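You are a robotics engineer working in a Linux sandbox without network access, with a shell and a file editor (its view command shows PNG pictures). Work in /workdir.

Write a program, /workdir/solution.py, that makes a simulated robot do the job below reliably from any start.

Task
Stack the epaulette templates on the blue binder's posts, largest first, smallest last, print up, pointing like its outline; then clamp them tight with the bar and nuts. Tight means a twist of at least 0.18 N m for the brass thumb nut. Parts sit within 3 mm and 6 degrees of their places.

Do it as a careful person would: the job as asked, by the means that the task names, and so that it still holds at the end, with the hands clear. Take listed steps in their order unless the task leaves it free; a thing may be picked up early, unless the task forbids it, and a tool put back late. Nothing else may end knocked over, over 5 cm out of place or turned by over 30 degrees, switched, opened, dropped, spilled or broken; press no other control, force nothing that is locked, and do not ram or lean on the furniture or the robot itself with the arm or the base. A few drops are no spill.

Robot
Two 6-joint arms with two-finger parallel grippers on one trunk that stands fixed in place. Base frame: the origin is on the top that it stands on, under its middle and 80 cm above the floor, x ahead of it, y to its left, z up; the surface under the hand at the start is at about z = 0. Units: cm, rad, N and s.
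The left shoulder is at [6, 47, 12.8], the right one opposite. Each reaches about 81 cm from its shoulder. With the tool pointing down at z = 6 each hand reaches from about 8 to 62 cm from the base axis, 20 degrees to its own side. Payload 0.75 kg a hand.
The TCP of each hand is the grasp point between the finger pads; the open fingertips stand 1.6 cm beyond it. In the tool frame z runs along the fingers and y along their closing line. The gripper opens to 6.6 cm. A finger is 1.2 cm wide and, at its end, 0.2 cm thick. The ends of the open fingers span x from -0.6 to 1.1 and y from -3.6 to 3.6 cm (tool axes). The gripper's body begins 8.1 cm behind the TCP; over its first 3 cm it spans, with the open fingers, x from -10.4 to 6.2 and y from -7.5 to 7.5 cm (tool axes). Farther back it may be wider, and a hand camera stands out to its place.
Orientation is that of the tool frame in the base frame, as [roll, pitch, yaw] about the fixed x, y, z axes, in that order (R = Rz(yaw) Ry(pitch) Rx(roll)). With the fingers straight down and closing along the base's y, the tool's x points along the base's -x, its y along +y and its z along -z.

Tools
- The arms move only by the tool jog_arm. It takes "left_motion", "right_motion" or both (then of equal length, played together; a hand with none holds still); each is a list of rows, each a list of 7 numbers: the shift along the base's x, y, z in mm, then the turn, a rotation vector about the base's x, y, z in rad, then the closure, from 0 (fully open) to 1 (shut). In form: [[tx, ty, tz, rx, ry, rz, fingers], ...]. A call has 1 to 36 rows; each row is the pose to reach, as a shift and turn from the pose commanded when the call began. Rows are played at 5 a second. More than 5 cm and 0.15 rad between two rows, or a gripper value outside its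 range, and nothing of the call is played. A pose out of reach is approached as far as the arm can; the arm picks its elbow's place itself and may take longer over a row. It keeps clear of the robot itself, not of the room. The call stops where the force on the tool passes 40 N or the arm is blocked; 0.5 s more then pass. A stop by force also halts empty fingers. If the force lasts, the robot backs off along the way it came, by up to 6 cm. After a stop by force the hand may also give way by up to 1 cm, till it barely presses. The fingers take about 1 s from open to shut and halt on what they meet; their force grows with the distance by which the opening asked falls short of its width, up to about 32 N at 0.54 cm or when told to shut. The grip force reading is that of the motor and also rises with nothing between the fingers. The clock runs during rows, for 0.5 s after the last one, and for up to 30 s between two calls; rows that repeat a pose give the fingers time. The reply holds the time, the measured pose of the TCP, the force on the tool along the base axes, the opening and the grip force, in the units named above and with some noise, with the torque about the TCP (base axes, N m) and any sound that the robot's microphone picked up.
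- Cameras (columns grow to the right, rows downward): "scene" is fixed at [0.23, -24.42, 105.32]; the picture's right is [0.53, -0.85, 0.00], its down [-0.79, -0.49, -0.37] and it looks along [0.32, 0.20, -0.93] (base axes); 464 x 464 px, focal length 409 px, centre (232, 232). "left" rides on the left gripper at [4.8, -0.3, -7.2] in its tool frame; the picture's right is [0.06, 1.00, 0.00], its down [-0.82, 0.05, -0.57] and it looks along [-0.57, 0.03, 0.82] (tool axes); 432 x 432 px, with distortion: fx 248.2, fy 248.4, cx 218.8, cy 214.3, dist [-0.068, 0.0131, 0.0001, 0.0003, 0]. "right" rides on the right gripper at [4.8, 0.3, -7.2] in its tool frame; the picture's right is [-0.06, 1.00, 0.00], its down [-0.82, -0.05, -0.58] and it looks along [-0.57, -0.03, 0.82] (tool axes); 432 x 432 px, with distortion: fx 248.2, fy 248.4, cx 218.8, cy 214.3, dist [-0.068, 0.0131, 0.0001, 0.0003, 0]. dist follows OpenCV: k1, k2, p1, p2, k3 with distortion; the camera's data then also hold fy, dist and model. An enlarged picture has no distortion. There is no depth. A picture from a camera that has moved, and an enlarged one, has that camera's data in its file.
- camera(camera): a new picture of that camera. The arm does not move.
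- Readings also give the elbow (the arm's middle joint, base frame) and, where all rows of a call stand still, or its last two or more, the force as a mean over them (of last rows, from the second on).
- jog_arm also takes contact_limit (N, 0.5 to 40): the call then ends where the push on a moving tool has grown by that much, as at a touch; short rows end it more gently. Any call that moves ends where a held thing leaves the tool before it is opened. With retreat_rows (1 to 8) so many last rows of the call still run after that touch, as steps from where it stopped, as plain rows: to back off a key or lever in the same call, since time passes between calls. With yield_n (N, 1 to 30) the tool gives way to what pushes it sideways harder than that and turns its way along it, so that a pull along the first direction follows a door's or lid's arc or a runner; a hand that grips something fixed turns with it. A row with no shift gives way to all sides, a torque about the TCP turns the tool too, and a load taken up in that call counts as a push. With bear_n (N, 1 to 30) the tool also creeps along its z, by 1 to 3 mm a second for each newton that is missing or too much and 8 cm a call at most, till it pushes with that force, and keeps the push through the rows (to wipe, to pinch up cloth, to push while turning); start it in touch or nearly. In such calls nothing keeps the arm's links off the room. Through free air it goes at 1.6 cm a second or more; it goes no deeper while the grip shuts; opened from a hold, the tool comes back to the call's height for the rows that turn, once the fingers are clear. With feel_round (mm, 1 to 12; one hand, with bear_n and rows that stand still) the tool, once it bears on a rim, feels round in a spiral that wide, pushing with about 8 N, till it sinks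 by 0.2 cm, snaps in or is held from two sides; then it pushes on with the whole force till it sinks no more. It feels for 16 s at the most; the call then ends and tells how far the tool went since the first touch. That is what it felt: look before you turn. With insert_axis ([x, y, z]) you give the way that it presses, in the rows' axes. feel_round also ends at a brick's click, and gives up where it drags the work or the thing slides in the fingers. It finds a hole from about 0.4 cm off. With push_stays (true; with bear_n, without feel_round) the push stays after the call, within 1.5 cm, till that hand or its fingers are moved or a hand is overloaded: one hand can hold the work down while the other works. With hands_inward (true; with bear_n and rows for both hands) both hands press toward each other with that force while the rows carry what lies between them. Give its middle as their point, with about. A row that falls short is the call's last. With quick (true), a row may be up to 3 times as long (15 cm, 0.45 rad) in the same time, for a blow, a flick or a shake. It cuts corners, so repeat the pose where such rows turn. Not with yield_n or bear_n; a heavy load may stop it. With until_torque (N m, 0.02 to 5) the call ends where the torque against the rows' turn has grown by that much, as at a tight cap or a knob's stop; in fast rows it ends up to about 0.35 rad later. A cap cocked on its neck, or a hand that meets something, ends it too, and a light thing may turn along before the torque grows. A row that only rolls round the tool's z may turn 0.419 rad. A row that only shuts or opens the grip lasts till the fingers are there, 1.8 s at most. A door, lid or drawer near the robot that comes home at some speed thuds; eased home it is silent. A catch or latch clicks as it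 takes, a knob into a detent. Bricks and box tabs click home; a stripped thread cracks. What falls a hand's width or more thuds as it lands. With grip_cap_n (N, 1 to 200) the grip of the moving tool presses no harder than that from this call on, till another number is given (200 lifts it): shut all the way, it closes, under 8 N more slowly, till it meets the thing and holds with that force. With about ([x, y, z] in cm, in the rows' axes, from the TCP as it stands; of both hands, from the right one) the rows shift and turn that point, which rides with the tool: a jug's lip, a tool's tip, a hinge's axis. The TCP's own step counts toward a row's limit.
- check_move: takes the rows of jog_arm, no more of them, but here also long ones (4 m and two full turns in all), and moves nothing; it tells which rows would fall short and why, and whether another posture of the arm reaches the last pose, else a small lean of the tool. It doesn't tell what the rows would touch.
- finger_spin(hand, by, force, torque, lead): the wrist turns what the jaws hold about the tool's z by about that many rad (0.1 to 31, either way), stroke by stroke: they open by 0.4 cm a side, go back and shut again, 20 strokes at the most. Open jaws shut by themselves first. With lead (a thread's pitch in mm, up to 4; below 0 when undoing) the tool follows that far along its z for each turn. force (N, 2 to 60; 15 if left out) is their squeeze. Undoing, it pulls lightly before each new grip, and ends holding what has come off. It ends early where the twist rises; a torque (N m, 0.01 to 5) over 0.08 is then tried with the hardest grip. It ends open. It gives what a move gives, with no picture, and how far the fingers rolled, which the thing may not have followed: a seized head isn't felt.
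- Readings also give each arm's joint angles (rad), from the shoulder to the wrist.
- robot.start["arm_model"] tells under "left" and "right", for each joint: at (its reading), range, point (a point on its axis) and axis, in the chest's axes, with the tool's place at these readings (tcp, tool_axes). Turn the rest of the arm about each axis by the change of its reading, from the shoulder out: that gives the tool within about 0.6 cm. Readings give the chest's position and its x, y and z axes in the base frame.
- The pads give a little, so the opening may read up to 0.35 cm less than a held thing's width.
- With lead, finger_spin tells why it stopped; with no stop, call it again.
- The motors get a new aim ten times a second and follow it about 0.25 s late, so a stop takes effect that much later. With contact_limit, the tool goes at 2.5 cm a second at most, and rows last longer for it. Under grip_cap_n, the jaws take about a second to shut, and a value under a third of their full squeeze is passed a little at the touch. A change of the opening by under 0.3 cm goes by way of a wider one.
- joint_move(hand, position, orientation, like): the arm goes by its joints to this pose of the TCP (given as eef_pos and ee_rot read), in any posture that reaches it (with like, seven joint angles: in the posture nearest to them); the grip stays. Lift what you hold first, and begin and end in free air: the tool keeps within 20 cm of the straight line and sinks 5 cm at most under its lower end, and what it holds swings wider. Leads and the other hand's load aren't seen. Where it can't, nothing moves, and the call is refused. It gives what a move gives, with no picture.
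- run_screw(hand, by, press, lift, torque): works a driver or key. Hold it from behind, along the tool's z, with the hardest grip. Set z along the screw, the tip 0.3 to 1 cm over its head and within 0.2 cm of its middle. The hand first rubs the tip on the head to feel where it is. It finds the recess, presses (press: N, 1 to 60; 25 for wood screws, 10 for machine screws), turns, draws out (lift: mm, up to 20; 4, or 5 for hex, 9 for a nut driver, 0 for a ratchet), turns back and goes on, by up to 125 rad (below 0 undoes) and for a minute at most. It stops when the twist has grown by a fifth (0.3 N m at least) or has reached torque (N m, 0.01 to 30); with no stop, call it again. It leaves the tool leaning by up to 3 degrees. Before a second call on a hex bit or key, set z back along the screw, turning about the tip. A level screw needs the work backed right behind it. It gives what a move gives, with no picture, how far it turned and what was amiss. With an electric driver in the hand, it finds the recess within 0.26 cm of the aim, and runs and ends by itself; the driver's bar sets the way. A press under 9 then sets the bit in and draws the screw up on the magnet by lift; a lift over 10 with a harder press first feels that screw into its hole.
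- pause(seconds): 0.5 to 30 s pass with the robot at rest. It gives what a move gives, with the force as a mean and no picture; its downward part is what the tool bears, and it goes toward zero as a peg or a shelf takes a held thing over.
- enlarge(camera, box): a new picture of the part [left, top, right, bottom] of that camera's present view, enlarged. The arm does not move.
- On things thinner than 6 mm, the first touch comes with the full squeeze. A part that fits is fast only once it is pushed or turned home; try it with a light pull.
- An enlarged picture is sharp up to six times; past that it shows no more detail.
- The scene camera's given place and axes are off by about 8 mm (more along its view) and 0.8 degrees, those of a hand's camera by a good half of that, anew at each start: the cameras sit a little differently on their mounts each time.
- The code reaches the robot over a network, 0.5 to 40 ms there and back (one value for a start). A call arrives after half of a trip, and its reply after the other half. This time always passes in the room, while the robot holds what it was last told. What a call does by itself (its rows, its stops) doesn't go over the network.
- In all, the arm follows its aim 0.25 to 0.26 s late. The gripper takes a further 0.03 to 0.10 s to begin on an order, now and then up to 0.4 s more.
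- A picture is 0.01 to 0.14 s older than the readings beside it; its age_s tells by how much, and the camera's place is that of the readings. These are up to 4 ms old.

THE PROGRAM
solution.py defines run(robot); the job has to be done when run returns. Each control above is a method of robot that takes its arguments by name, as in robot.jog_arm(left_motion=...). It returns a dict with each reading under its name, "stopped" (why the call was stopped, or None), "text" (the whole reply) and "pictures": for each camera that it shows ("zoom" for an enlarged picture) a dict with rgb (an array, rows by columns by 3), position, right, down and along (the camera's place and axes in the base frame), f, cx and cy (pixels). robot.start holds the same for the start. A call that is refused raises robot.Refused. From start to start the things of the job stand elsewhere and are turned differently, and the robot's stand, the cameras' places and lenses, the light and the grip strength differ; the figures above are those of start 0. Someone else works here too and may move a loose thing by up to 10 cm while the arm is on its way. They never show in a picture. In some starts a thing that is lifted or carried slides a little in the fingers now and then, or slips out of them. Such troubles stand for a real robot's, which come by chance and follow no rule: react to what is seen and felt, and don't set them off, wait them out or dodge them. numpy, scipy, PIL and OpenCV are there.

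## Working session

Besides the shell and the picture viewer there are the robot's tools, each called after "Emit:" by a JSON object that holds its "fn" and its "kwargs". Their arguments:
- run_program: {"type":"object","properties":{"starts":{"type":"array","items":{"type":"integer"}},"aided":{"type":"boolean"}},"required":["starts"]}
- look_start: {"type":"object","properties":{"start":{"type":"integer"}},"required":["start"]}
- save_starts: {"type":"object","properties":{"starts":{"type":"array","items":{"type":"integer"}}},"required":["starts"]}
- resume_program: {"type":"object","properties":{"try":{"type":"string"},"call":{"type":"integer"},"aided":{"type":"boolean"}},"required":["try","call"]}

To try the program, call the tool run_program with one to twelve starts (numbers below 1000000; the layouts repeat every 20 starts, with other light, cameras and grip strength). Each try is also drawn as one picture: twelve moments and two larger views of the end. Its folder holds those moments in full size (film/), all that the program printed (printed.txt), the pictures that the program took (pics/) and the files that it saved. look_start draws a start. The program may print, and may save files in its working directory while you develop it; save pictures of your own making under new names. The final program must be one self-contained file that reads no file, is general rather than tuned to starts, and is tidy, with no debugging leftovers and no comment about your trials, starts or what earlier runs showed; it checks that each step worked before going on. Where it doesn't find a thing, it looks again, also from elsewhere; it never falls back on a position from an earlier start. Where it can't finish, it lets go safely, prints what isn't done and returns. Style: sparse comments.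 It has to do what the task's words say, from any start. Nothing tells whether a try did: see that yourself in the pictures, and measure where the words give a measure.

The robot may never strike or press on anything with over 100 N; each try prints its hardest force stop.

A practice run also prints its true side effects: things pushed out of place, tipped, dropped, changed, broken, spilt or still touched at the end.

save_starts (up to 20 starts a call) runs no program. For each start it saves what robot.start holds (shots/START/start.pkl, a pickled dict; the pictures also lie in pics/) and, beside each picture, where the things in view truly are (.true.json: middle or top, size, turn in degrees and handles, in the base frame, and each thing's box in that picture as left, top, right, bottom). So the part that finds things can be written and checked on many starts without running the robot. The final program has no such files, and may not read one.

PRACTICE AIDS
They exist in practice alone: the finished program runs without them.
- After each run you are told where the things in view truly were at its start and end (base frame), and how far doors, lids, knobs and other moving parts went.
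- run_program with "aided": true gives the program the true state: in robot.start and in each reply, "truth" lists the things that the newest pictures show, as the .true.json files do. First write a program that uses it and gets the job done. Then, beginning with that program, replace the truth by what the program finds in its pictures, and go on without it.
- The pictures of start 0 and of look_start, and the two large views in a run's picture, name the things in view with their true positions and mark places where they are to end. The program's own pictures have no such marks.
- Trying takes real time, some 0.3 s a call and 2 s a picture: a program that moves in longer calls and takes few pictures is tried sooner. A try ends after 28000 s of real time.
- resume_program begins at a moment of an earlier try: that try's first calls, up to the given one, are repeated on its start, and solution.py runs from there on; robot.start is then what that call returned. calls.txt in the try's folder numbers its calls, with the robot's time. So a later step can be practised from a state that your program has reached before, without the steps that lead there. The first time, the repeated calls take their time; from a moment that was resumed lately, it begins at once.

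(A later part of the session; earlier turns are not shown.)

```bash
cd /workdir && cat src/g_flats.py
```

```text
# ---------------------------------------------------------------- templates and bar

def lowest(shape, place):
    return place(shape.underside)[:, 2].min()


def is_fallen(shape, place):
    """Whether the part lies askew, or on the ground and not on pads."""
    return place.tilt > 0.2 or lowest(shape, place) < PAD_Z - 0.4


def finger_gap(shape, place):
    return 0.45 if is_fallen(shape, place) else 0.75


def squeezed(shape, place):
    """The pose in which a part is taken: less rolled about its low edge, which lets both fingers reach its sides."""
    roll = Rotation.from_matrix(place.R).as_euler("xyz")[0]
    edge = np.array([0, -np.sign(roll) * shape.width / 2, -shape.thickness])
    return place @ Pose(edge, turn((np.clip(0.75 * roll, -0.45, 0.45) - roll, 0, 0))) @ Pose(-edge)


def flat_grasp(shape, place, x, flip, lean):
    """Tool pose in the part's frame: tips across its width, past its lower face where there is room.

    A template creeps out of the grip when a corner of the fingertips bears on its edge.
    """
    axes, slant = pointing_down(flip * np.pi, lean), TIP_HALF * abs(np.sin(lean))
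    out = shape.width / 2 + finger_gap(shape, place) + TIP_THICKNESS
    room = place([(x, y, -shape.thickness) for y in (-out, out)])[:, 2].min() - min(lowest(shape, place), BOARD_Z)
    past = min(-0.15 if shape is BAR else np.clip(2 * slant - 0.02, 0.25, 0.54), max(room - 0.1, min(room, 0)))
    return Pose((x, 0, slant - shape.thickness - past) - axes @ (TIP_X, 0, TIP_Z), axes)


class Stacker:
    """Puts the templates and the bar on the posts."""

    def __init__(self, bench):
        self.bench, self.labels, self.homes = bench, {}, {}
        self.way, self.failures, self.fallen_tries = None, Counter(), Counter()

    def plan(self, shape, place, goal=None, x=0.0):
        """The arm and grasp, as upright as may be, that reach both the part and its goal, by default the posts."""
        bench, place = self.bench, squeezed(shape, place)
        arms = sorted(bench.arms, key=lambda arm: norm(place.p - arm.pivots[1]))
        leans = (0.0,) * bool(goal) + (0.15, 0.25, 0.35, 0.45, 0.55, 0.65)
        goal = goal or bench.binder
        ends = place, place.raised(7), goal, goal.raised(POST_Z + 2.5 - goal.p[2])
        for outward, arm, lean in product((False, True), arms, leans):
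            flip = (arm.sign * np.sin(goal.yaw) < 0) != outward
            grasp = flat_grasp(shape, place, x - 0.4 * (shape is not BAR), flip, lean)
            self.way = shape, arm, outward, lean
            if (self.failures[self.way] < 2 and arm.reaches(*[end @ grasp for end in ends])
                    and bench.can_come_down(arm, place @ grasp)):
                print("  plan", arm.side, outward, lean) if outward or lean != 0.15 else 0  #DBG
                return arm, grasp
        raise OutOfReach(f"the {shape.name} is out of reach")

    def aligned(self, shape, pose):
        """The pose with noise in its tilt dropped, and the bar's ends named as at the binder."""
        if shape is BAR and np.cos(pose.yaw - self.bench.binder.yaw) < 0:
            pose = pose @ level(0, 0, 0, np.pi)
        return level(*pose.p, pose.yaw) if pose.tilt < 0.04 else pose

    def sight(self, view, shape, guess, reach):
        """The shape and pose of what lies near the guess; the shape is None where nothing does."""
        slack = (0.4, 0.04)
        if guess.p[2] > self.bench.top and norm((guess.p - self.bench.binder.p)[:2]) < 4:
            found, fit = shape, view.best_fit(shape.mark, [guess], slack)
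        else:
            pose = match_near(view, shape, guess, reach, (0.0, -0.8) if reach > 2 else (0.0,), around(0, 0.12, 9))[1]
            found, fit = (shape, view.fit(shape, pose, slack)) if shape is BAR else identify_template(view, pose, slack)
            if not fit.good(0.9):
                askew = fit_askew(view, shape, pose)
                print(f"  level {found.name} {fit.support:.2f} askew {askew.support:.2f}")  #DBG
                if askew.good(max(fit.support + 0.08, 0.75)):
                    found, fit = shape, askew
        print(f"  sight {found.name} {fit.support:.2f} {fit.seen:.2f}", fit.pose.p.round(2), np.degrees([fit.pose.yaw, fit.pose.tilt]).round(1))  #DBG
        return found if fit.good() else None, self.aligned(found, fit.pose)

    def locate(self, shape):
        """Finds the part with a hand's camera."""
        bench = self.bench
        for spot in bench.candidates(shape):
            guess = spot.pose if spot.sure else level(*spot.pose.p[:2], PAD_Z + shape.thickness, spot.pose.yaw)
            guess = self.aligned(spot.shape, guess)
            arm, grasp = self.plan(shape, guess)
            bench.take_turn(arm)
            arm.closure = 0.0
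            bench.travel(arm, guess.raised(7) @ grasp, rest=3)
            view = arm.look()
            found, place = self.sight(view, shape, guess, 2.5)
            if found is shape:
                return place
            if found:
                bench.note(found, place, True)
            else:
                bench.note_all(view, shape, guess.p, 12, True)

    def find_label(self, view, shape, pose, margin=0.3):
        return self.labels[shape].find(view, pose, np.array(margin)) if shape in self.labels else (0.0, pose)

    def take(self, shape, place, arm, grasp):
        """Grasps the part after a look from close by. Gives its pose in the hand."""
        bench = self.bench
        bench.take_turn(arm)
        arm.aim_width(shape.width + 2 * finger_gap(shape, place))
        bench.travel(arm, squeezed(shape, place) @ Pose(1.5 * UP) @ grasp, rest=3)
        view = arm.look()
        found, place = self.sight(view, shape, place, 1.0)
        if found is not shape:
            raise Trouble(f"the {shape.name} is not where it was")
        if shape is not BAR:
            label = self.labels.setdefault(shape, Label(view, place))
            if label.ink.std() < 0.04 or label.find(view, place, 0.3)[0] < 0.6:
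                raise Trouble(f"the {shape.name} does not show its print")
        place = squeezed(shape, place)
        bench.grasp(arm, shape, place @ grasp, place.R[:, 2])
        return arm.tool.inv() @ place

    def put_back(self, shape, place):
        """Lays a fallen part on its pads again, where the fingers can take it well."""
        bench, home = self.bench, self.homes[shape]
        arm, grasp = self.plan(shape, place, home, (0, 2, -2)[self.fallen_tries[shape] % 3])
        self.fallen_tries[shape] += 1
        tool = home @ self.take(shape, place, arm, grasp).inv()
        arm.go(arm.above(arm.tool, POST_Z + 4.0), step=2.0)
        bench.travel(arm, tool.raised(1.2), rest=2)
        arm.settle(tool.raised(0.25), 0.15, 3)
        bench.release(arm)
        arm.go(arm.tool.raised(2.5), step=1.5)
        bench.note(shape, home, True)
        self.fallen_tries[shape] = 0

    def pick(self, shape):
        place = self.locate(shape)
        if not is_fallen(shape, place):
            self.homes.setdefault(shape, place)
        elif shape in self.homes:
            with suppress(OutOfReach):
                self.put_back(shape, place)
                place = self.locate(shape)
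        arm, grasp = self.plan(shape, place)
        return arm, self.take(shape, place, arm, grasp)

    def sight_held(self, arm, shape, hold):
        """The part's pose in the hand."""
        view, pose = arm.look(), arm.tool @ hold
        likeness, slid = self.find_label(view, shape, pose, (4.0, 0.3))
        known = likeness > 0.8
        if known and norm(slid.p - pose.p) > 0.15:
            pose = slid
        fit = fit_held(view, shape, pose, not known)
        print(f"  held {fit.support:.2f} {fit.seen:.2f}", mm(((arm.tool @ hold).inv() @ fit.pose).minus(Pose())), f"label {likeness:.2f}")  #DBG
        if fit.good(0.5 if known else 0.6, 0.4):
            pose = fit.pose
        elif not known:
            raise Trouble(f"the {shape.name} is not seen in the hand")
        return arm.tool.inv() @ pose

    def tool_for(self, shape, hold, z):
        """The tool pose that centres the held part on the posts, with its lower face at height z."""
        return self.bench.on_posts(z + shape.thickness) @ hold.inv()

    def has_passed(self, arm, shape, hold, z):
        """Whether both holes are round the posts, with their lower rims below height z."""
        rims = self.bench.on_posts(z).inv()((arm.tool @ hold)([(x, 0, -shape.thickness) for x in (-HOLE_X, HOLE_X)]))
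        print("  holes", rims.ravel())  #DBG
        return rims[:, 2].max() < 0 and np.abs(rims[:, :2] - [(-HOLE_X, 0), (HOLE_X, 0)]).max() < 0.5

    def pass_tips(self, arm, shape, hold):
        """Brings the holes over the posts' tips."""
        above = self.tool_for(shape, hold, POST_Z + 2.0)
        arm.go(arm.above(arm.tool, above.p[2]), step=2.0)
        arm.go(above)
        for shift in SEEKING:
            arm.go(self.tool_for(shape, hold, POST_Z + 1.2), step=1.0, rest=3)
            hold = self.sight_held(arm, shape, hold)
            touching = self.tool_for(shape, hold, POST_Z).nudged(np.r_[shift, 0, 0, 0, 0])
            self.bench.lower_past(arm, touching, hold.p, HOLE_X, (0.0, -0.5, -1.0))
            hold = self.sight_held(arm, shape, hold)
            if self.has_passed(arm, shape, hold, POST_Z - 0.45):
                return hold
            arm.go(arm.tool.raised(1.5), step=0.8)
        raise Trouble(f"the {shape.name} does not go over the posts")

    def pass_shoulders(self, arm, shape, hold):
        """Works the holes onto the posts' shafts, which they fit closely."""
        for angles in np.radians([(90, 0), (45, 135), (0, 90), (135, 45)]):
            touching = self.tool_for(shape, hold, SHOULDER_Z)
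            touching = touching.nudged(OFFSET())  #DBG
            self.bench.lower_past(arm, touching, hold.p, HOLE_X, (0.0, -0.45))
            for angle in angles:
                if not self.has_passed(arm, shape, hold, SHOULDER_Z - 0.25):
                    arm.wiggle(touching.raised(-0.45), self.bench.binder.R @ turn(angle * UP) @ (0.45, 0, 0))
                    print("  wiggle", mm(arm.tool.minus(touching)), arm.force)  #DBG
            hold = self.sight_held(arm, shape, hold)
            if self.has_passed(arm, shape, hold, SHOULDER_Z - 0.15):
                return hold
        raise Trouble(f"the {shape.name} does not go down the posts")

    def set_down(self, arm, shape, hold):
        """Lets go just above the stack."""
        start = arm.tool
        ends = np.r_[hold([(x, 0, -shape.thickness) for x in (-HOLE_X, HOLE_X)]),
                     [(TIP_X + x, 0, TIP_Z) for x in (-TIP_HALF, TIP_HALF)]]
        depth = start(ends)[:, 2].min() - self.bench.top - 0.4
        for dz in np.linspace(0, depth, int(depth / 1.5) + 2)[1:] if depth > 0.1 else ():
            arm.go(start.raised(-dz), step=0.6, rest=1)
            print(f"  down {dz:.1f}", mm(arm.tool.minus(start.raised(-dz))), arm.force)  #DBG
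        self.bench.release(arm)
        arm.go(arm.above(start, POST_Z + 4.0), step=1.5, rest=3)

    def is_seated(self, view, shape):
        """Whether the part lies on top of the stack, as told by its border or else by its label."""
        bench = self.bench

        def evidence(shape, z):
            pose = bench.on_posts(z)
            fit = view.fit(shape.mark, pose, (0.1, 0.1, 0.04, 0.004, 0.004, 0.02), (3, 2.5, 2))
            return fit.support * (fit.seen > 0.4), self.find_label(view, shape, pose)[0]

        border, label = evidence(shape, bench.top + shape.thickness)
        old_border, old_label = evidence(bench.stacked[-1], bench.top) if bench.stacked else (0.0, 0.0)
        hanging = evidence(shape, SHOULDER_Z + shape.thickness)[1]
        print(f"  placed {border:.2f} {label:.2f} beneath {old_border:.2f} {old_label:.2f} hanging {hanging:.2f}")  #DBG
        if shape is not BAR and label < max(0.7, old_label):
            return False
        return border > max(0.6, old_border + 0.1) or label > max(0.85, hanging + 0.03)

    def find_hanging(self, view, shape):
        """The part's pose where it is caught on the posts, or None."""
        bench = self.bench
        heights = np.arange(POST_Z, bench.top + 0.7, -0.5) + shape.thickness
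        guesses = [bench.on_posts(z + shape.thickness) for z in (SHOULDER_Z, POST_Z)]
        guesses += [pose for _, pose in view.match(shape, bench.binder.p, 4, heights, ALL_ROUND, 6, 3)]
        fit = view.best_fit(shape.mark, guesses, (0.5, 0.1))
        known = fit.good(0.75) if shape is BAR else fit.good(0.55) and self.find_label(view, shape, fit.pose)[0] > 0.75
        return fit.pose if known and fit.pose.p[2] > bench.top + shape.thickness + 0.3 else None

    def stack(self, shape):
        bench = self.bench
        for _ in range(8):
            try:
                arm, hold = self.pick(shape)
                self.set_down(arm, shape, self.pass_shoulders(arm, shape, self.pass_tips(arm, shape, hold)))
                if self.is_seated(bench.sight_binder(arm)[0], shape):
                    break
            except Lost:
                raise
            except Trouble as trouble:
                print("TROUBLE", trouble)  #DBG
                self.failures[self.way] += 1
                bench.let_go()
            view, _ = bench.sight_binder(bench.overlook(bench.on_posts(POST_Z).p, 4.5))
            if self.is_seated(view, shape):
                break
            hanging = self.find_hanging(view, shape)
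            if hanging:
                bench.note(shape, hanging, True)
            else:
                bench.survey(shape)
        else:
            raise Trouble(f"the {shape.name} is not on the posts")
        bench.stacked.append(shape)
```

```bash
cd /workdir && cat src/h_nuts.py; cat dev/drop.py dev/tail.py dev/build.sh dev/lib.py dev/drops.py dev/views.py
```

```text
# ---------------------------------------------------------------- nuts

NUT_OPENING = NUT.width + 1.5
STROKE = 2.7
SEAT_TWIST, TIGHT_TWIST, SURE_TWIST, AIMED_TWIST = 0.11, 0.18, 0.235, 0.29
SPINS = np.linspace(-2.75, 2.75, 23)


def nut_grasp(yaw, lean):
    """Tool pose in the nut's frame: the pads' middle on its axis, the tips just clear of what it lies on."""
    axes = pointing_down(yaw, lean)
    depth = NUT_HEIGHT - 0.35 - 0.45 * np.cos(lean) - TIP_HALF * abs(np.sin(lean))
    return Pose(-depth * UP - axes @ (0.28, 0, TIP_Z - 0.45), axes)


class Clamper:
    """Puts the nuts on the posts and screws them down."""

    def __init__(self, bench):
        self.bench = bench

    def clears_binder(self, tool):
        """Whether the open fingers and the gripper's body stay off the posts and the stack."""
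        bench = self.bench
        rings = [bench.post(side) + circle_edges(0, NUT_RADIUS, 6, 0.6)[0] for side in (-1, 1)]
        x, y, z = tool.inv()(np.concatenate([bench.stack_corners()] + rings)).T
        rise = TIP_Z - z
        in_body = (z < -6) & (x > -11.5) & (x < 8) & (np.abs(y) < 8.5)
        in_fingers = (rise > 0) & (np.abs(x - TIP_X) < 0.8 + 0.3 * rise) & (np.abs(y) < 2.6 + 0.5 * rise)
        return not np.any(in_body | in_fingers)

    def turn_at_post(self, arm, post, hold):
        """The pose for the held nut just touching the post that needs the least roll, or None."""
        looking = (hold.inv() @ Pose(R=DOWN)).yaw
        for spin in sorted(SPINS, key=lambda spin: abs(spin - arm.spin)):
            yaw = Pose(R=arm.facing(post, spin) @ DOWN).yaw - looking
            nut = level(*(post + NUT_HEIGHT * UP), yaw)
            if arm.reaches(*[nut.raised(dz) @ hold.inv() for dz in (-1, 2.5)]):
                return nut
        return None

    def plan(self, view, nut, post):
        """The most upright grasp with bare ground under the fingers that also reaches the post."""
        bench, options = self.bench, []
        ground = nut((0, 0, -NUT_HEIGHT))
        paths = np.array([(x, side * y, 0) for x in (-0.5, 0, 0.5) for side in (-1, 1) for y in np.arange(1.6, 2.9, 0.2)])
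        for yaw in ALL_ROUND[::3]:
            heading = (nut @ nut_grasp(yaw, 0) @ Pose(R=DOWN)).yaw
            clutter = roughness(view, level(*ground, heading)(paths)).mean()
            for arm, lean in product(bench.arms, (0.0, 0.15, 0.3, 0.42, 0.55, -0.2, -0.4)):
                grasp = nut_grasp(yaw, lean)
                tool = nut @ grasp
                slant = (tool @ Pose(R=DOWN)).tilt
                if slant < 0.6 and arm.span(tool.raised(2.2)) < MAX_SPAN:
                    cost = slant + 0.3 * abs(lean) + 0.2 * (lean < 0) + 3 * abs(tool.R[2, 1]) + 6 * clutter
                    cost += 0.02 * norm(tool.minus(arm.tool)[3:]) + 0.15 * (arm is not bench.busy)
                    options.append((cost, arm, lean, grasp))
        gets_there = {}
        for _, arm, lean, grasp in sorted(options, key=lambda option: option[0]):
            tool = nut @ grasp
            if gets_there.get((arm, lean), True) and self.clears_binder(tool) and arm.reaches(tool, tool.raised(2.2)):
                gets_there[arm, lean] = self.turn_at_post(arm, post, grasp.inv()) is not None
                if gets_there[arm, lean] and bench.can_come_down(arm, tool):
                    print("  plan", arm.side, lean, round(_, 2))  #DBG
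                    return arm, grasp
        raise Trouble("the nut is out of reach")

    def locate(self):
        """Finds a loose nut with a hand's camera."""
        bench = self.bench
        for spot in bench.candidates(NUT):
            view = bench.overlook(spot.pose.p, max(POST_Z + 4 - spot.pose.p[2], 4)).look()
            heights = (spot.pose.p[2],) if spot.sure and spot.pose.p[2] > 3 else NUT_HEIGHTS
            fits = [fit for _, fit in spot_nuts(view, spot.pose.p, 11, heights)
                    if all(norm((fit.pose.p - bench.post(side))[:2]) > 2 for side in bench.capped)]
            for fit in fits:  #DBG
                print(f"  nut {fit.support:.2f} {fit.seen:.2f}", fit.pose.p, round(np.degrees(fit.pose.tilt)))  #DBG
            if fits:
                pose = min(fits, key=lambda fit: norm(fit.pose.p - spot.pose.p)).pose
                bench.spots = [spot for spot in bench.spots if norm(spot.pose.p - pose.p) > 2]
                return view, pose if pose.tilt > 0.3 else Pose(pose.p)

    def pick(self, side):
        bench = self.bench
        view, nut = self.locate()
        arm, grasp = self.plan(view, nut, bench.post(side))
        bench.take_turn(arm)
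        arm.aim_width(NUT_OPENING)
        bench.travel(arm, (nut @ grasp).raised(2.2), rest=3)
        guesses = [nut.nudged(np.r_[3 * shift, 0, 0, 0, 0]) for shift in SEEKING]
        guesses += [Pose(view.slid_to(nut.p, z), nut.R) for z in NUT_HEIGHTS]
        tilt = 0.15 if nut.tilt else 0.003
        view = arm.look()
        fit = fit_nut(view, guesses, (0.3, 0.3, 0.02 + tilt, tilt, tilt, 0.01))
        print(f"  near {fit.support:.2f} {fit.seen:.2f}", mm(fit.pose.minus(nut)))  #DBG
        if not (fit.good(0.62) and is_brass(view.colours(fit.pose(NUT.face)))):
            raise Trouble("the nut is not where it was")
        bench.grasp(arm, NUT, fit.pose @ grasp)
        return arm, arm.tool.inv() @ fit.pose

    def sight_held(self, arm, hold):
        """The nut's pose in the hand; only a clear change of its height or tilt is believed."""
        view, guess = arm.look(), arm.tool @ hold
        fit = fit_nut(view, [guess], (0.3, 0.3, 0.03, 0.003, 0.003, 0.01))
        if not fit.good(0.7):
            guesses = [arm.tool @ hold.nudged(np.array([x, 0, z, 0, pitch, 0]))
                       for pitch, x, z in product((0, -0.3, 0.3), (0, -0.4, 0.4), (0, 0.5))]
            slid = fit_nut(view, guesses, (0.3, 0.15))
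            fit = slid if slid.support > fit.support + 0.12 else fit
        print(f"  held {fit.support:.2f} {fit.seen:.2f}", mm((arm.tool.inv() @ fit.pose).minus(hold)))  #DBG
        if not fit.good(0.5):
            raise Trouble("the nut is not seen in the hand")
        return arm.tool.inv() @ fit.pose

    def place(self, arm, hold, side):
        """Slips the nut over the post, down to where the thread begins."""
        bench = self.bench
        nut = self.turn_at_post(arm, bench.post(side), hold)
        if nut is None:
            raise Trouble("the hand cannot bring the nut to the post")
        arm.go(arm.above(arm.tool, arm.tool.p[2] + 3), step=1.5)
        bench.travel(arm, nut.raised(2.4) @ hold.inv())
        for shift in SEEKING:
            arm.go(nut.raised(1.2) @ hold.inv(), step=1.0, rest=3)
            hold = self.sight_held(arm, hold)
            touching = nut.nudged(np.r_[shift, 0, 0, 0, 0]) @ hold.inv()
            bench.lower_past(arm, touching, hold((0, 0, -NUT_HEIGHT)), 0.5, (0.0, -0.5, -1.0))
            hold = self.sight_held(arm, hold)
            miss = arm.tool(hold.p) - nut.p
            print("  nut on post", miss)  #DBG
            if miss[2] < -0.45 and norm(miss[:2]) < 0.5:
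                bench.release(arm)
                arm.go(arm.tool.raised(3), step=1.0, rest=3)
                return
            arm.go(arm.tool.raised(1.5), step=0.8)
        raise Trouble("the nut does not go over the post")

    def sight_on_post(self, arm, guess):
        """The camera's place and the middle of the nut's face as seen from it, or None."""
        view = arm.look()
        fit = fit_nut(view, [Pose(guess + (*(3 * shift), 0)) for shift in SEEKING])
        print(f"    on post {fit.support:.2f} {fit.seen:.2f}", fit.pose.p - guess)  #DBG
        return (view.pose.p, fit.pose.p) if fit.good(0.58) else None

    def cap(self, side):
        """Gets a nut onto the post."""
        bench = self.bench
        for _ in range(6):
            try:
                arm, hold = self.pick(side)
                self.place(arm, hold, side)
            except Lost:
                raise
            except Trouble as trouble:
                print("TROUBLE", trouble)  #DBG
                arm = bench.busy
                bench.let_go()
                if arm is None or norm((arm.tool.p - bench.post(side))[:2]) > 3:
                    bench.spots = []
                    continue
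                arm = bench.overlook(bench.post(side), 4.5)
            seen = self.sight_on_post(arm, bench.post(side) + 0.6 * UP)
            print("  capped", seen and seen[1] - bench.post(side))  #DBG
            if seen and norm((seen[1] - bench.post(side))[:2]) < 0.5 and seen[1][2] < POST_Z + 0.95:
                bench.capped.append(side)
                return
            if seen:
                bench.note(NUT, Pose(seen[1]), True)
        raise Trouble("a nut is not on its post")

    def turning_pose(self, arm, top, spin):
        """The tool upright on the nut's axis, its tips as low on the nut as keeps them clear of the bar."""
        tips = max(top[2] - 1.1, self.bench.top + 0.55)
        return Pose((*top[:2], tips + TIP_Z), arm.facing(top, spin))

    def wind_back(self, arm, top):
        """Rolls the open hand back for a stroke. A look before and one after tell where the nut is."""
        first = self.sight_on_post(arm, top)
        if arm.roll(-STROKE - arm.spin, rest=3, until_torque=0.15):
            raise Trouble("the open fingers caught on something")
        sightings = [seen for seen in (first, self.sight_on_post(arm, top)) if seen]
        if not sightings:
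            raise Trouble("the nut is not seen on its post")
        return merge(sightings)

    def centre(self, arm, top):
        goal = self.turning_pose(arm, top, arm.spin)
        point = goal.inv()(top)
        miss = arm.tool(point) - top
        if norm(miss[:2]) > 0.13 or abs(miss[2]) > 0.25:
            arm.settle(goal, 0.09, 3, point=point, weights=(1, 1, 0.5, 4, 4, 0))
            arm.relax()
        miss = arm.tool(point) - top
        print("  centre", top - self.bench.post(1 if norm(top - self.bench.post(1)) < 3 else -1), miss, round(np.degrees((arm.tool @ Pose(R=DOWN)).tilt), 1))  #DBG
        if norm(miss[:2]) > 0.35 or abs(miss[2]) > 0.45:
            raise Trouble("the hand does not come to the nut's axis")

    def approach(self, arm, top):
        """Brings the open fingers round the nut, rolled back for a stroke."""
        arm.aim_width(NUT_OPENING)
        self.bench.travel(arm, self.turning_pose(arm, top, -STROKE + 1.3).raised(2.4))
        arm.anchor()
        arm.grip(NUT_OPENING, rest=2)
        top = self.wind_back(arm, top)
        goal = self.turning_pose(arm, top, -STROKE)
        arm.go(goal.raised(1.6), step=1.0, rest=1)
        arm.go(goal.raised(0.4), step=0.6, rest=1)
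        self.centre(arm, top)
        return top

    def grip_nut(self, arm):
        arm.grip(0, grip_cap_n=200)
        if abs(arm.width - NUT.width) > 0.5:
            raise Trouble("the fingers missed the nut")

    def turn_to_seat(self, arm):
        """Turns in steps that get shorter as the twist grows. Gives the most that the nut bore."""
        idle = []
        for _ in range(4):
            arm.roll(0.03)
            idle.append(arm.twist)
        self.grip_nut(arm)
        twists, borne, spare, place = [0.0], 0.0, 14, arm.tool.p
        while arm.spin < STROKE and borne < AIMED_TWIST and spare > 0:
            free = len(twists) > 3 and twists[-1] < SEAT_TWIST and borne < TIGHT_TWIST
            arm.expect_no(arm.roll(0.22 if free else 0.04))
            twists.append(arm.twist - np.mean(idle))
            borne = max(borne, np.mean(twists[-2:]))
            if borne < TIGHT_TWIST:
                place = arm.tool.p
            else:
                # Pads that slip round a tight nut work their way off it and drag the board along.
                spare -= 5 if borne > SURE_TWIST or norm(arm.tool.p - place) > 0.15 else 1
        print(f"  twists {borne:.2f} {np.mean(idle):.2f}", np.array(twists), arm.reply[arm.side + "_finger_force"], arm.force)  #DBG
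        return borne

    def drive(self, arm, top):
        """Turns the nut stroke by stroke. Gives its place and the twist that it bore."""
        borne = 0.0
        for _ in range(12):
            if top[2] > self.bench.top + NUT_HEIGHT + 0.15:
                self.grip_nut(arm)
                arm.roll(STROKE - arm.spin, until_torque=SEAT_TWIST + 0.03)
            else:
                borne = self.turn_to_seat(arm)
            print(f"  stroke {arm.spin:.2f} twist {arm.twist:.2f}", arm.force, arm.tool.p - top, arm.adrift)  #DBG
            arm.grip(NUT_OPENING, rest=2)
            if arm.adrift or borne > TIGHT_TWIST or norm((arm.tool.p - top)[:2]) > 0.45:
                break
            top = self.wind_back(arm, top)
            self.centre(arm, top)
        arm.go(arm.tool.raised(2.4), step=1.0)
        return top, borne

    def screw(self, side, seated=False):
        bench = self.bench
        top = bench.post(side) + (-0.2 if seated else 0.5) * UP
        arm = min(bench.arms, key=lambda arm: arm.span(self.turning_pose(arm, top, 0)) - 3 * (arm is bench.busy))
        for enough in np.linspace(SURE_TWIST, TIGHT_TWIST + 0.01, 6):
            try:
                bench.take_turn(arm)
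                top, borne = self.drive(arm, self.approach(arm, top))
                if borne > enough:
                    return
            except Trouble as trouble:
                print("TROUBLE", trouble)  #DBG
                bench.let_go()
                bench.sight_binder(bench.overlook(bench.on_posts(POST_Z).p, 4.5), moved=True)
                top = np.r_[bench.post(side)[:2], top[2]]
        raise Trouble("a nut is not tight")


def run(robot):
    bench = Bench(robot)
    stacker, clamper = Stacker(bench), Clamper(bench)
    steps = [("find the binder", bench.prepare)]
    steps += [(f"stack the {shape.name}", partial(stacker.stack, shape)) for shape in TEMPLATES + [BAR]]
    steps += [("put on the first nut", partial(clamper.cap, -1)), ("put on the second nut", partial(clamper.cap, 1)),
              ("tighten the first nut", partial(clamper.screw, -1)), ("tighten the second nut", partial(clamper.screw, 1)),
              ("check that the first nut is still tight", partial(clamper.screw, -1, True))]
    try:
        while steps:
            print("==", steps[0][0], max(arm.reply["t"] for arm in bench.arms))  #DBG
            steps[0][1]()
            steps.pop(0)
    except Trouble as trouble:
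        print(f"Stopped: {trouble}. Not done: {', '.join(name for name, _ in steps)}.")
    try:
        bench.let_go()
        bench.clear_view()
    except Trouble as trouble:
        print(f"The hands could not be put aside: {trouble}.")
    bench.scene.enlarge(bench.binder.p, 9)  #DBG


# ---- development only: lets go of each part once on its way, to practise finding it again
_rng = np.random.RandomState(0)
_pass, _dropped = Stacker.pass_tips, set()
def _scatter(arm, above, wide):
    _rng.seed(int(abs(arm.tool.p[0] * 1e6)) % 99991)
    top = arm.above(arm.tool, above.p[2])
    if _rng.rand() < 0.7:
        pose = arm.tool.raised(_rng.uniform(3, 7)).nudged(np.r_[_rng.normal(0, wide, 2), 0, 0, 0, _rng.normal(0, .15)])
        arm.go(arm.tool.raised(2))
    else:
        arm.go(top); pose = top.nudged(_rng.uniform(0.15, 0.8) * above.minus(top))
    if not arm.reaches(pose): pose = top
    arm.go(pose)
    arm.grip(min(6.6, arm.width + 1))
    print("DROP at", pose.p)
    raise Trouble("dropped on purpose")
def _drop(self, arm, shape, hold):
    if shape in _dropped: return _pass(self, arm, shape, hold)
    _dropped.add(shape)
    _scatter(arm, self.tool_for(shape, hold, POST_Z + 2.0), 1.4)
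Stacker.pass_tips = _drop
_stack = Stacker.stack
def _stack2(self, shape):
    try: _stack(self, shape)
    except Trouble as t: print("FAILED", t); self.bench.let_go()
Stacker.stack = _stack2
_place = Clamper.place
def _place2(self, arm, hold, side):
    if side in _dropped: return _place(self, arm, hold, side)
    _dropped.add(side)
    _scatter(arm, self.turn_at_post(arm, self.bench.post(side), hold).raised(2.4) @ hold.inv(), 1.0)
Clamper.place = _place2
Clamper.screw = lambda *a: None


# ---- development only
import pickle as _pk, traceback as _tb, builtins as _bi
np.set_printoptions(precision=2, suppress=True, linewidth=170)
_log = []
def mm(d): return (d * np.repeat([10, 57.3], 3)).round(1)
class _Rec:
    def __init__(s, r): s._r = r; s.start = r.start; s.Refused = r.Refused; s.n = 0
    def __getattr__(s, name):
        f = getattr(s._r, name)
        def g(**k):
            r = f(**k); s.n += 1
            _log.append(dict(kind='call', n=s.n, name=name, args=k, reply={a: b for a, b in r.items() if a != 'truth' or r.get('pictures')}))
            return r
        return g
_rec = None
_out = []
def print(*a):
    _out.append(f"[{_rec.n}] " + " ".join(str(x) for x in a))
_look = Arm.look
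def _look2(self):
    v = _look(self); _log.append(dict(kind='view', n=_rec.n, side=self.side, pose=(v.pose.p, v.pose.R), tool=(self.tool.p, self.tool.R), width=self.width)); return v
Arm.look = _look2
_run = run
def run(robot):
    global _rec
    _rec = _Rec(robot); _rec.now = robot.start
    if 'left' not in robot.start['pictures']:
        _rec.start = dict(robot.start, pictures={k: robot.camera(camera=k)['pictures'][k] for k in ('left', 'right', 'scene')})
    _log.append(dict(kind='start', reply=dict(_rec.start)))
    try:
        _run(_rec)
    except Exception:
        print(_tb.format_exc()); _bi.print('EXC', _tb.format_exc()[-300:])
    finally:
        _pk.dump(_log, open('log.pkl', 'wb')); open('out.txt', 'w').write("\n".join(_out) + "\n")
if 'OFFSET' not in globals():
    def OFFSET(): return np.zeros(6)
#!/bin/bash
cd /workdir
if [ "$1" = final ]; then cat src/*.py | grep -v '#DBG' > solution.py; else cat src/*.py $2 dev/tail.py > solution.py; fi
python3 -c "import ast;ast.parse(open('solution.py').read())"; date
import glob, pickle, json, sys, time
for _f in sorted(glob.glob('/workdir/src/*.py')):
    exec(compile(open(_f).read(), _f, 'exec'))
np.set_printoptions(precision=2, suppress=True, linewidth=170)
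def OFFSET(): return np.zeros(6)
def mm(d): return (d * np.repeat([10, 57.3], 3)).round(1)
def truth(s):
    return json.load(open(f'/workdir/shots/{s}/pics/000_scene.true.json'))['things']
_logs = {}
def log(run):
    if run not in _logs: _logs[run] = pickle.load(open(f'/workdir/runs/{run}/log.pkl', 'rb'))
    return _logs[run]
def logged_view(run, n, hide=True):
    L = log(run); c = [e for e in L if e['kind'] == 'call' and e['n'] == n][0]; pic = list(c['reply']['pictures'].values())[0]
    vs = [e for e in L if e['kind'] == 'view' and e['n'] == n]
    if not vs: return View(pic)
    v = View(pic, Pose(*vs[0]['pose'])); v.tool = Pose(*vs[0]['tool']); v.width = vs[0]['width']
    if hide: v.hide_fingers(v.tool, v.width)
    return v
def face(view, pose, hx=7.5, hy=3.2, s=60):
    x, y = np.meshgrid(np.arange(-hx, hx, 1 / s), np.arange(hy, -hy, -1 / s))
    uv = view.project(pose(np.dstack([x, y, 0 * x]))).astype(np.float32)
    return cv2.remap(view.rgb, uv[..., 0], uv[..., 1], cv2.INTER_CUBIC).clip(0, 255).astype(np.uint8)[..., ::-1].copy()
def joint_history(run, side):
    class R: start = [e for e in log(run) if e['kind'] == 'start'][0]['reply']
    a = Arm(R, side); cmd = a.chain(a.q)[0]; qc = a.q.copy(); out = []
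    for e in log(run):
        if e['kind'] == 'call' and side + '_motion' in e['args']:
            rows = np.array(e['args'][side + '_motion']); q0 = a.q.copy(); qc0 = qc.copy(); Q = []
            for r in rows:
                qc = a.solve(cmd.nudged(np.r_[r[:3] / 10, r[3:6]]), qc, a.chain); Q.append(qc)
            cmd = cmd.nudged(np.r_[r[:3] / 10, r[3:6]]); a.read(e['reply'])
            out.append(dict(n=e['n'], q0=q0, q=a.q.copy(), c0=qc0, c=qc.copy(), C=np.array(Q), J=a.chain(a.q)[1], f=a.force))
            if e['reply']['stopped']: cmd = a.chain(a.q)[0]; qc = a.q.copy()
    return out
def scatter(x, y, title='', size=(260, 240), c=None):
    im = np.full((size[1], size[0], 3), 255, np.uint8); x = np.asarray(x, float); y = np.asarray(y, float)
    x0, x1, y0, y1 = x.min(), x.max() + 1e-9, y.min(), y.max() + 1e-9
    X = lambda v: int(8 + (v - x0) / (x1 - x0) * (size[0] - 16)); Y = lambda v: int(size[1] - 14 - (v - y0) / (y1 - y0) * (size[1] - 34))
    cv2.line(im, (X(0), 0), (X(0), size[1]), (200, 200, 200)); cv2.line(im, (0, Y(0)), (size[0], Y(0)), (200, 200, 200))
    for i, (a, b) in enumerate(zip(x, y)):
        t = 0 if c is None else (c[i] - min(c)) / (max(c) - min(c) + 1e-9); cv2.circle(im, (X(a), Y(b)), 2, (int(255 * (1 - t)), 0, int(255 * t)), -1)
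    cv2.putText(im, f'{title} y {y0:.1f}..{y1:.1f}', (2, 12), 0, .42, (0, 0, 0)); cv2.putText(im, f'x {x0:.1f}..{x1:.1f}', (2, size[1] - 2), 0, .4, (0, 0, 0)); cv2.rectangle(im, (0, 0), size, (0, 0, 0)); return im
def overlay(view, items, zoom=2):
    im = cv2.resize(view.rgb.clip(0, 255).astype(np.uint8)[..., ::-1], None, fx=zoom, fy=zoom, interpolation=cv2.INTER_CUBIC)
    for (shape, pose), c in zip(items, [(0, 0, 255), (0, 200, 0), (255, 0, 0), (255, 0, 255)] * 9):
        for u, v in (view.project(pose(shape.points)) + .5) * zoom - .5: cv2.circle(im, (int(round(u)), int(round(v))), 1, c, -1)
    return im
# per deliberate drop: resting truth and what followed
import sys,os,re
exec(open('/workdir/dev/lib.py').read())
for d in sorted(glob.glob(f'/workdir/runs/{sys.argv[1]}_*')):
    run=os.path.basename(d); out=open(d+'/out.txt').read().split('\n'); L=log(run); print(run)
    steps=[i for i,l in enumerate(out) if '] ==' in l]+[len(out)]
    for a,b in zip(steps,steps[1:]):
        seg=out[a:b]; drops=[i for i,l in enumerate(seg) if 'DROP' in l]
        if not drops: continue
        after=seg[drops[0]+2:]
        s=[l for l in after if ' sight ' in l or '  nut ' in l][:1]
        tr=[l.split('TROUBLE')[-1].split('FAILED')[-1].strip()[:45]+('!!' if 'FAILED' in l or 'Stopped' in l else '') for l in after if 'TROUBLE' in l or 'FAILED' in l or 'Stopped' in l]
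        from itertools import groupby
        tr=[f'{k} x{len(list(g))}' for k,g in groupby(tr)]
        print('  ',re.sub(r'\s+',' ',seg[0].split('==')[1].replace('stack the ','').replace('template ',''))[:14].ljust(14),re.sub(r'\s+',' ',s[0].replace('sight','').replace('template','')) if s else '-', 'grasps',sum('width' in l for l in after),tr or '')
    _logs.clear()
# python3 dev/views.py out RUN:N [RUN:N ...]  -> montage of logged pictures (call numbers as in out.txt)
import sys, pickle, cv2, numpy as np
cache = {}
def pic(run, n):
    if run not in cache: cache[run] = pickle.load(open(f'/workdir/runs/{run}/log.pkl', 'rb'))
    e = [e for e in cache[run] if e['kind'] == 'call' and e['n'] >= n and e['name'] in ('camera', 'enlarge')][0]
    return list(e['reply']['pictures'].values())[0]
if __name__ == '__main__':
    ims = []; run = None
    for a in sys.argv[3:]:
        if ':' in a: run, a = a.split(':')
        im = cv2.resize(np.ascontiguousarray(pic(run, int(a))['rgb'][..., ::-1]), (432, 432)); cv2.putText(im, f'{run[4:]}:{a}', (4, 14), 0, .5, (0, 255, 0)); ims.append(im)
    c = int(sys.argv[2]); ims += [0 * ims[0]] * (-len(ims) % c)
    cv2.imwrite(sys.argv[1], np.vstack([np.hstack(ims[i:i + c]) for i in range(0, len(ims), c)]))
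```

```bash
cd /workdir && ls runs | tail -14 && python3 dev/drops.py 024 2>&1 | cut -c1-200
```

```text
022_start58
022_start59
024_start45
024_start59
024_start60
024_start61
024_start62
024_start63
024_start64
024_start66
024_start69
024_start72
024_start74
024_start78
024_start45
    3XL 44.6      [63] 3XL 1.00 0.90 [31.82 31.25 2.14] [-100.1 0.2] grasps 1 
    2XL 139.2     [125] 2XL 0.94 1.00 [27.87 -3.71 2.62] [-88.8 2. ] grasps 1 
    XL 229.3      [184] XL 1.00 1.00 [ 39.99 -13.21 1.99] [-96.5 0.6] grasps 1 
    L 322.1       [253] L 1.00 0.95 [28.77 20.44 1.8 ] [-92.4 7.1] grasps 2 
    M 423.1       [326] M 1.00 0.95 [37.16 20.83 2.99] [-87.5 8.2] grasps 1 
    S 501.2       [396] S 1.00 1.00 [ 34.25 -12.45 1.78] [-93.3 14.8] grasps 2 
    clamp bar 619 [483] clamp bar 0.99 1.00 [20.34 11.57 1.8 ] [-69.7 1.7] grasps 2 
    put on the fi [563] nut 0.62 1.00 [31.08 7.43 2.7 ] 45 grasps 0 ['the nut is not where it was x5', '[626] Stopped: a nut is not on its post. Not !! x1']
024_start59
    3XL 41.7      [63] 3XL 1.00 1.00 [32.27 24.8 2.12] [-89.9 0.3] grasps 1 
    2XL 151.8     [136] 2XL 1.00 1.00 [ 23.41 -12.12 2.04] [-79.2 0.6] grasps 1 
    XL 252.1      [205] XL 1.00 1.00 [38.51 -7.74 2.03] [-90.2 6.8] grasps 2 
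    L 362.8       [294] L 1.00 1.00 [22.64 31.91 2.23] [-97. 0.2] grasps 1 
    M 445.7       [352] M 1.00 1.00 [40.02 30.18 2.07] [-102.5 0.3] grasps 1 
    S 514.0       [413] S 1.00 1.00 [ 32.55 -11.97 2.01] [-93.5 0.3] grasps 1 
    clamp bar 624 [498] clamp bar 1.00 1.00 [26.77 8.46 1.72] [-90.1 0.5] grasps 3 ['the fingers missed the clamp bar x1']
    put on the fi [606] nut 0.84 1.00 [20.29 -0.78 2.3 ] 0 grasps 1 
    put on the se [675] nut 0.98 1.00 [50.01 10.15 1.4 ] 0 grasps 0 ['the nut is not where it was x4', '[761] Stopped: a nut is not on its post. Not !! x1']
024_start60
    3XL 41.1      [63] 3XL 0.98 1.00 [27.57 37.57 2.12] [-96.6 0.9] grasps 1 
    2XL 138.6     [124] 2XL 1.00 1.00 [20.72 -9.76 1.91] [-89.3 14.5] grasps 2 
    XL 242.8      [200] XL 1.00 1.00 [31.67 6.52 2.76] [-99.8 11.3] grasps 1 
    L 319.9       [279] L 1.00 1.00 [18.25 35.91 2.22] [-90.3 0.7] grasps 2 ['the left arm was stopped in row 4 (left hand) x1']
    M 430.1       [381] M 1.00 1.00 [34.65 36.56 2.19] [-91.8 0.5] grasps 1 
    S 501.9       [449] S 1.00 1.00 [28.66 -7.65 1.87] [-86.7 18.1] grasps 2 
    clamp bar 611 [525] clamp bar 1.00 1.00 [23.34 14.2 2.18] [-89.5 21.3] grasps 2 
    put on the fi [605] nut 0.94 1.00 [21.28 1.87 2.29] 0 grasps 1 
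    put on the se - grasps 0 ['[696] Stopped: the thumb nut was not found. N!! x1']
024_start61
    3XL 44.7      [65] 3XL 0.99 0.95 [34.98 24.63 2.35] [-95.4 3.5] grasps 6 ['the template 3XL is not seen in the hand x2', 'the fingers missed the template 3XL x2']
    2XL 446.5     [331] 2XL 1.00 1.00 [29.5 -3.53 2.05] [-90.5 19.9] grasps 2 
    XL 558.0      [407] XL 1.00 1.00 [ 37.99 -10.45 2.07] [-89.4 0.3] grasps 1 
    L 653.9       [473] L 0.97 1.00 [23.34 26.23 2.13] [-100.6 0.6] grasps 1 
    M 739.7       [531] M 0.97 1.00 [36.86 18.99 1.73] [-88.7 4.4] grasps 2 
    S 833.6       [610] S 1.00 1.00 [ 32.64 -19.91 2.02] [-77.7 0.2] grasps 1 
    clamp bar 921 [668] clamp bar 1.00 1.00 [26.44 4.27 1.7 ] [-89.3 0.5] grasps 2 
    put on the fi [753] nut 0.91 1.00 [27.87 3.86 2.29] 0 grasps 0 ['the nut is not where it was x5', '[816] Stopped: a nut is not on its post. Not !! x1']
024_start62
    3XL 41.4      [64] 2XL 1.00 1.00 [ 23.15 -13.02 2.05] [-91. 0.2] grasps 2 
    2XL 163.8     [147] XL 1.00 1.00 [ 39.17 -13. 2.2 ] [-90.9 0.4] grasps 2 
    XL 278.6      [228] XL 1.00 1.00 [ 38.91 -10.96 2.13] [-92.9 0.2] grasps 1 
    L 354.8       [284] M 1.00 1.00 [38.47 30.63 2.18] [-90.5 0.5] grasps 2 
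    M 491.1       [380] M 1.00 1.00 [37.43 26.43 1.9 ] [-89.7 6.4] grasps 2 
    S 593.5       [471] S 0.99 1.00 [32.2 -3.45 2.41] [-90.3 4.2] grasps 1 
    clamp bar 710 [556] clamp bar 0.99 1.00 [19.81 7.59 1.82] [-82.2 1. ] grasps 3 ['the left arm was stopped in row 2 (left hand) x1']
    put on the fi [658] nut 1.00 1.00 [48.54 31.09 1.4 ] 0 grasps 1 ['the nut is not where it was x1']
024_start63
    3XL 44.1      [63] 3XL 0.99 1.00 [28.11 23.92 2.3 ] [-95.2 7.9] grasps 2 
    2XL 152.1     [138] 2XL 1.00 1.00 [18.22 -7.5 2.08] [-89.1 0.4] grasps 1 
    XL 238.7      [203] XL 0.82 1.00 [18.94 35.93 1.18] [-90. 0.7] grasps 2 ['the template XL does not show its print x2', 'the template XL is not where it was x4']
    L 527.9       - grasps 0 ['the template L is out of reach x7', 'the template L is not on the posts!! x1']
    M 682.5       [699] M 0.99 1.00 [32.35 26.15 2.33] [-90.5 10. ] grasps 2 
    S 777.5       [778] S 0.94 1.00 [28.71 -8.1 1.64] [-100.8 5.9] grasps 2 
    clamp bar 893 [863] clamp bar 1.00 1.00 [23.02 14.72 1.7 ] [-93.1 0.3] grasps 2 
    put on the fi [939] nut 0.97 1.00 [16.02 23.36 2.3 ] 0 grasps 1 
    put on the se [986] nut 0.84 1.00 [39.83 20.8 2.16] 46 grasps 1 
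024_start64
    3XL 43.5      [64] 3XL 1.00 1.00 [23.7 25.83 1.97] [-90.7 13.6] grasps 2 
    2XL 162.0     [140] 2XL 1.00 1.00 [25.45 -1.08 2.56] [-89.7 16.5] grasps 2 
    XL 273.1      [210] XL 0.99 1.00 [ 33.96 -20.36 1.96] [-90.6 7.1] grasps 2 
    L 371.8       [288] L 1.00 1.00 [20.95 29.85 1.96] [-93.8 13.1] grasps 3 ['the left arm was stopped in row 3 (left hand) x1']
    M 522.1       [387] M 1.00 1.00 [33.83 25.25 2.19] [-91.8 0.3] grasps 1 
    S 603.5       [454] S 1.00 1.00 [ 26.86 -18.16 2.05] [-88.4 0.6] grasps 1 
    clamp bar 722 [543] clamp bar 1.00 1.00 [17.81 4.51 2.44] [-87.9 0.9] grasps 1 
    put on the fi [603] nut 0.97 1.00 [21.49 -0.57 2.3 ] 0 grasps 1 
    put on the se [655] nut 1.00 1.00 [36.83 2.44 2.29] 0 grasps 2 ['the left arm was stopped in row 2 (left hand) x1']
024_start66
    3XL 45.8      [61] 3XL 1.00 0.95 [30.12 28.43 2.15] [-85.7 0.5] grasps 1 
    2XL 156.7     [132] 2XL 0.99 1.00 [ 22.28 -11.81 2.02] [-76. 0.3] grasps 1 
    XL 278.9      [223] XL 1.00 1.00 [ 42.15 -12.69 1.62] [-95.9 19.1] grasps 2 
    L 388.9       [302] L 1.00 0.99 [23.59 28.97 2.17] [-77.1 0.5] grasps 1 
    M 470.7       [359] M 1.00 1.00 [38.83 26.93 1.94] [-90.1 5.5] grasps 2 
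    S 569.7       [443] S 1.00 1.00 [ 34.79 -13.07 1.58] [-81.8 4.7] grasps 2 
    clamp bar 674 [521] clamp bar 1.00 1.00 [25.74 8.35 2.09] [-90.4 23.8] grasps 2 
    put on the se [649] nut 1.00 1.00 [48.09 21.4 1.41] 0 grasps 1 
024_start69
    3XL 41.5      [63] 3XL 0.99 1.00 [26.5 36.76 2.16] [-88.1 0.2] grasps 1 
    2XL 152.0     [126] 2XL 1.00 1.00 [19.05 -7.72 2.06] [-90.5 0.3] grasps 1 
    XL 250.0      [200] XL 0.83 1.00 [18.46 35.86 1.11] [-89.4 0.9] grasps 0 ['the template XL does not show its print x2', 'the template XL is not where it was x3', 'the template XL does not show its
    L 486.5       [480] L 1.00 1.00 [19.76 34.67 2.2 ] [-94. 0.5] grasps 1 
    M 565.7       [544] L 0.63 1.00 [33.04 8.8 2.4 ] [-106.5 2.9] grasps 1 
    S 654.6       [604] S 1.00 1.00 [25.86 -6.77 2.02] [-100. 0.3] grasps 1 
    clamp bar 732 [656] clamp bar 1.00 1.00 [21.09 12.77 2.2 ] [-88.2 26.9] grasps 2 
    put on the fi [735] nut 1.00 1.00 [20.42 3.9 2.29] 0 grasps 1 
    put on the se [785] nut 0.86 1.00 [40.05 3.69 2.16] 35 grasps 1 
024_start72
    3XL 45.2      [63] 3XL 1.00 1.00 [30.69 20.4 2.14] [-92. 0.2] grasps 1 
    2XL 142.9     [119] 2XL 0.87 1.00 [ 27.09 -21.33 2.29] [-98.4 3. ] grasps 7 ['the template 2XL is not seen in the hand x7', 'the template 2XL is not on the posts!! x1']
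    XL 505.6      [353] XL 0.94 1.00 [ 41.18 -21.82 1.92] [-83.5 1. ] grasps 1 
    L 586.5       [413] L 0.98 1.00 [29.72 9.39 2.16] [-88.9 8.5] grasps 2 
    M 702.1       [491] M 1.00 1.00 [38.66 21.58 2.11] [-83.2 0.2] grasps 1 
    clamp bar 928 [615] clamp bar 1.00 1.00 [24.25 0.5 2.46] [-81.3 0.4] grasps 2 ['the left arm was stopped in row 2 (left hand) x1']
    put on the fi [703] nut 0.95 1.00 [26.21 7.94 2.3 ] 0 grasps 1 
    put on the se [754] nut 0.75 1.00 [21.71 -7.66 2.3 ] 0 grasps 1 
024_start74
    3XL 41.3      [63] 3XL 0.99 0.97 [35.65 37.26 2.35] [-83.1 4.1] grasps 2 ['the template 3XL is not seen in the hand x1']
    2XL 197.4     [163] 2XL 1.00 1.00 [23.79 -7.62 2.09] [-73.7 0.2] grasps 1 
    XL 284.0      [222] XL 1.00 1.00 [40.58 -7.9 2.15] [-82.4 0.3] grasps 1 
    L 375.9       [291] L 1.00 1.00 [29.44 22.44 2.03] [-93. 20.2] grasps 2 
    M 484.1       [367] M 1.00 1.00 [38.47 35.13 2.08] [-90. 0.5] grasps 1 
    S 553.0       [427] S 0.96 1.00 [34.75 -7.7 1.57] [-88.2 11.7] grasps 2 
    clamp bar 661 [506] clamp bar 1.00 1.00 [27.12 14.13 1.69] [-88.7 0.4] grasps 2 
    put on the fi [582] nut 1.00 1.00 [34.17 0.79 2.3 ] 0 grasps 1 
    put on the se [634] nut 1.00 1.00 [35.1 1.34 2.29] 0 grasps 1 
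024_start78
    3XL 44.7      [63] 3XL 0.95 1.00 [30.55 30.77 2.2 ] [-93.1 0.3] grasps 1 
    2XL 138.6     [122] 2XL 1.00 1.00 [29.25 1.24 2.12] [-92.1 21.2] grasps 2 
    XL 251.5      [199] XL 1.00 1.00 [ 39.6 -13.49 2.12] [-87.5 0.5] grasps 1 
    L 337.6       [259] L 1.00 1.00 [23.83 32.11 2.29] [-93.1 0.4] grasps 1 
    M 422.5       [315] M 0.97 1.00 [37.91 24.47 1.84] [-90.7 4. ] grasps 2 
    S 512.1       [396] S 1.00 1.00 [32.51 -0.61 2.67] [-85.6 23.5] grasps 2 
    clamp bar 621 [473] clamp bar 1.00 1.00 [27.1 8.06 1.78] [-80.6 1.5] grasps 2 
    put on the fi [546] nut 0.77 1.00 [26.7 -2.11 1.4 ] 0 grasps 1 
    put on the se [609] nut 0.84 1.00 [39.69 8.32 2.29] 0 grasps 0 ['the nut is not where it was x5', '[692] Stopped: a nut is not on its post. Not !! x1']
```

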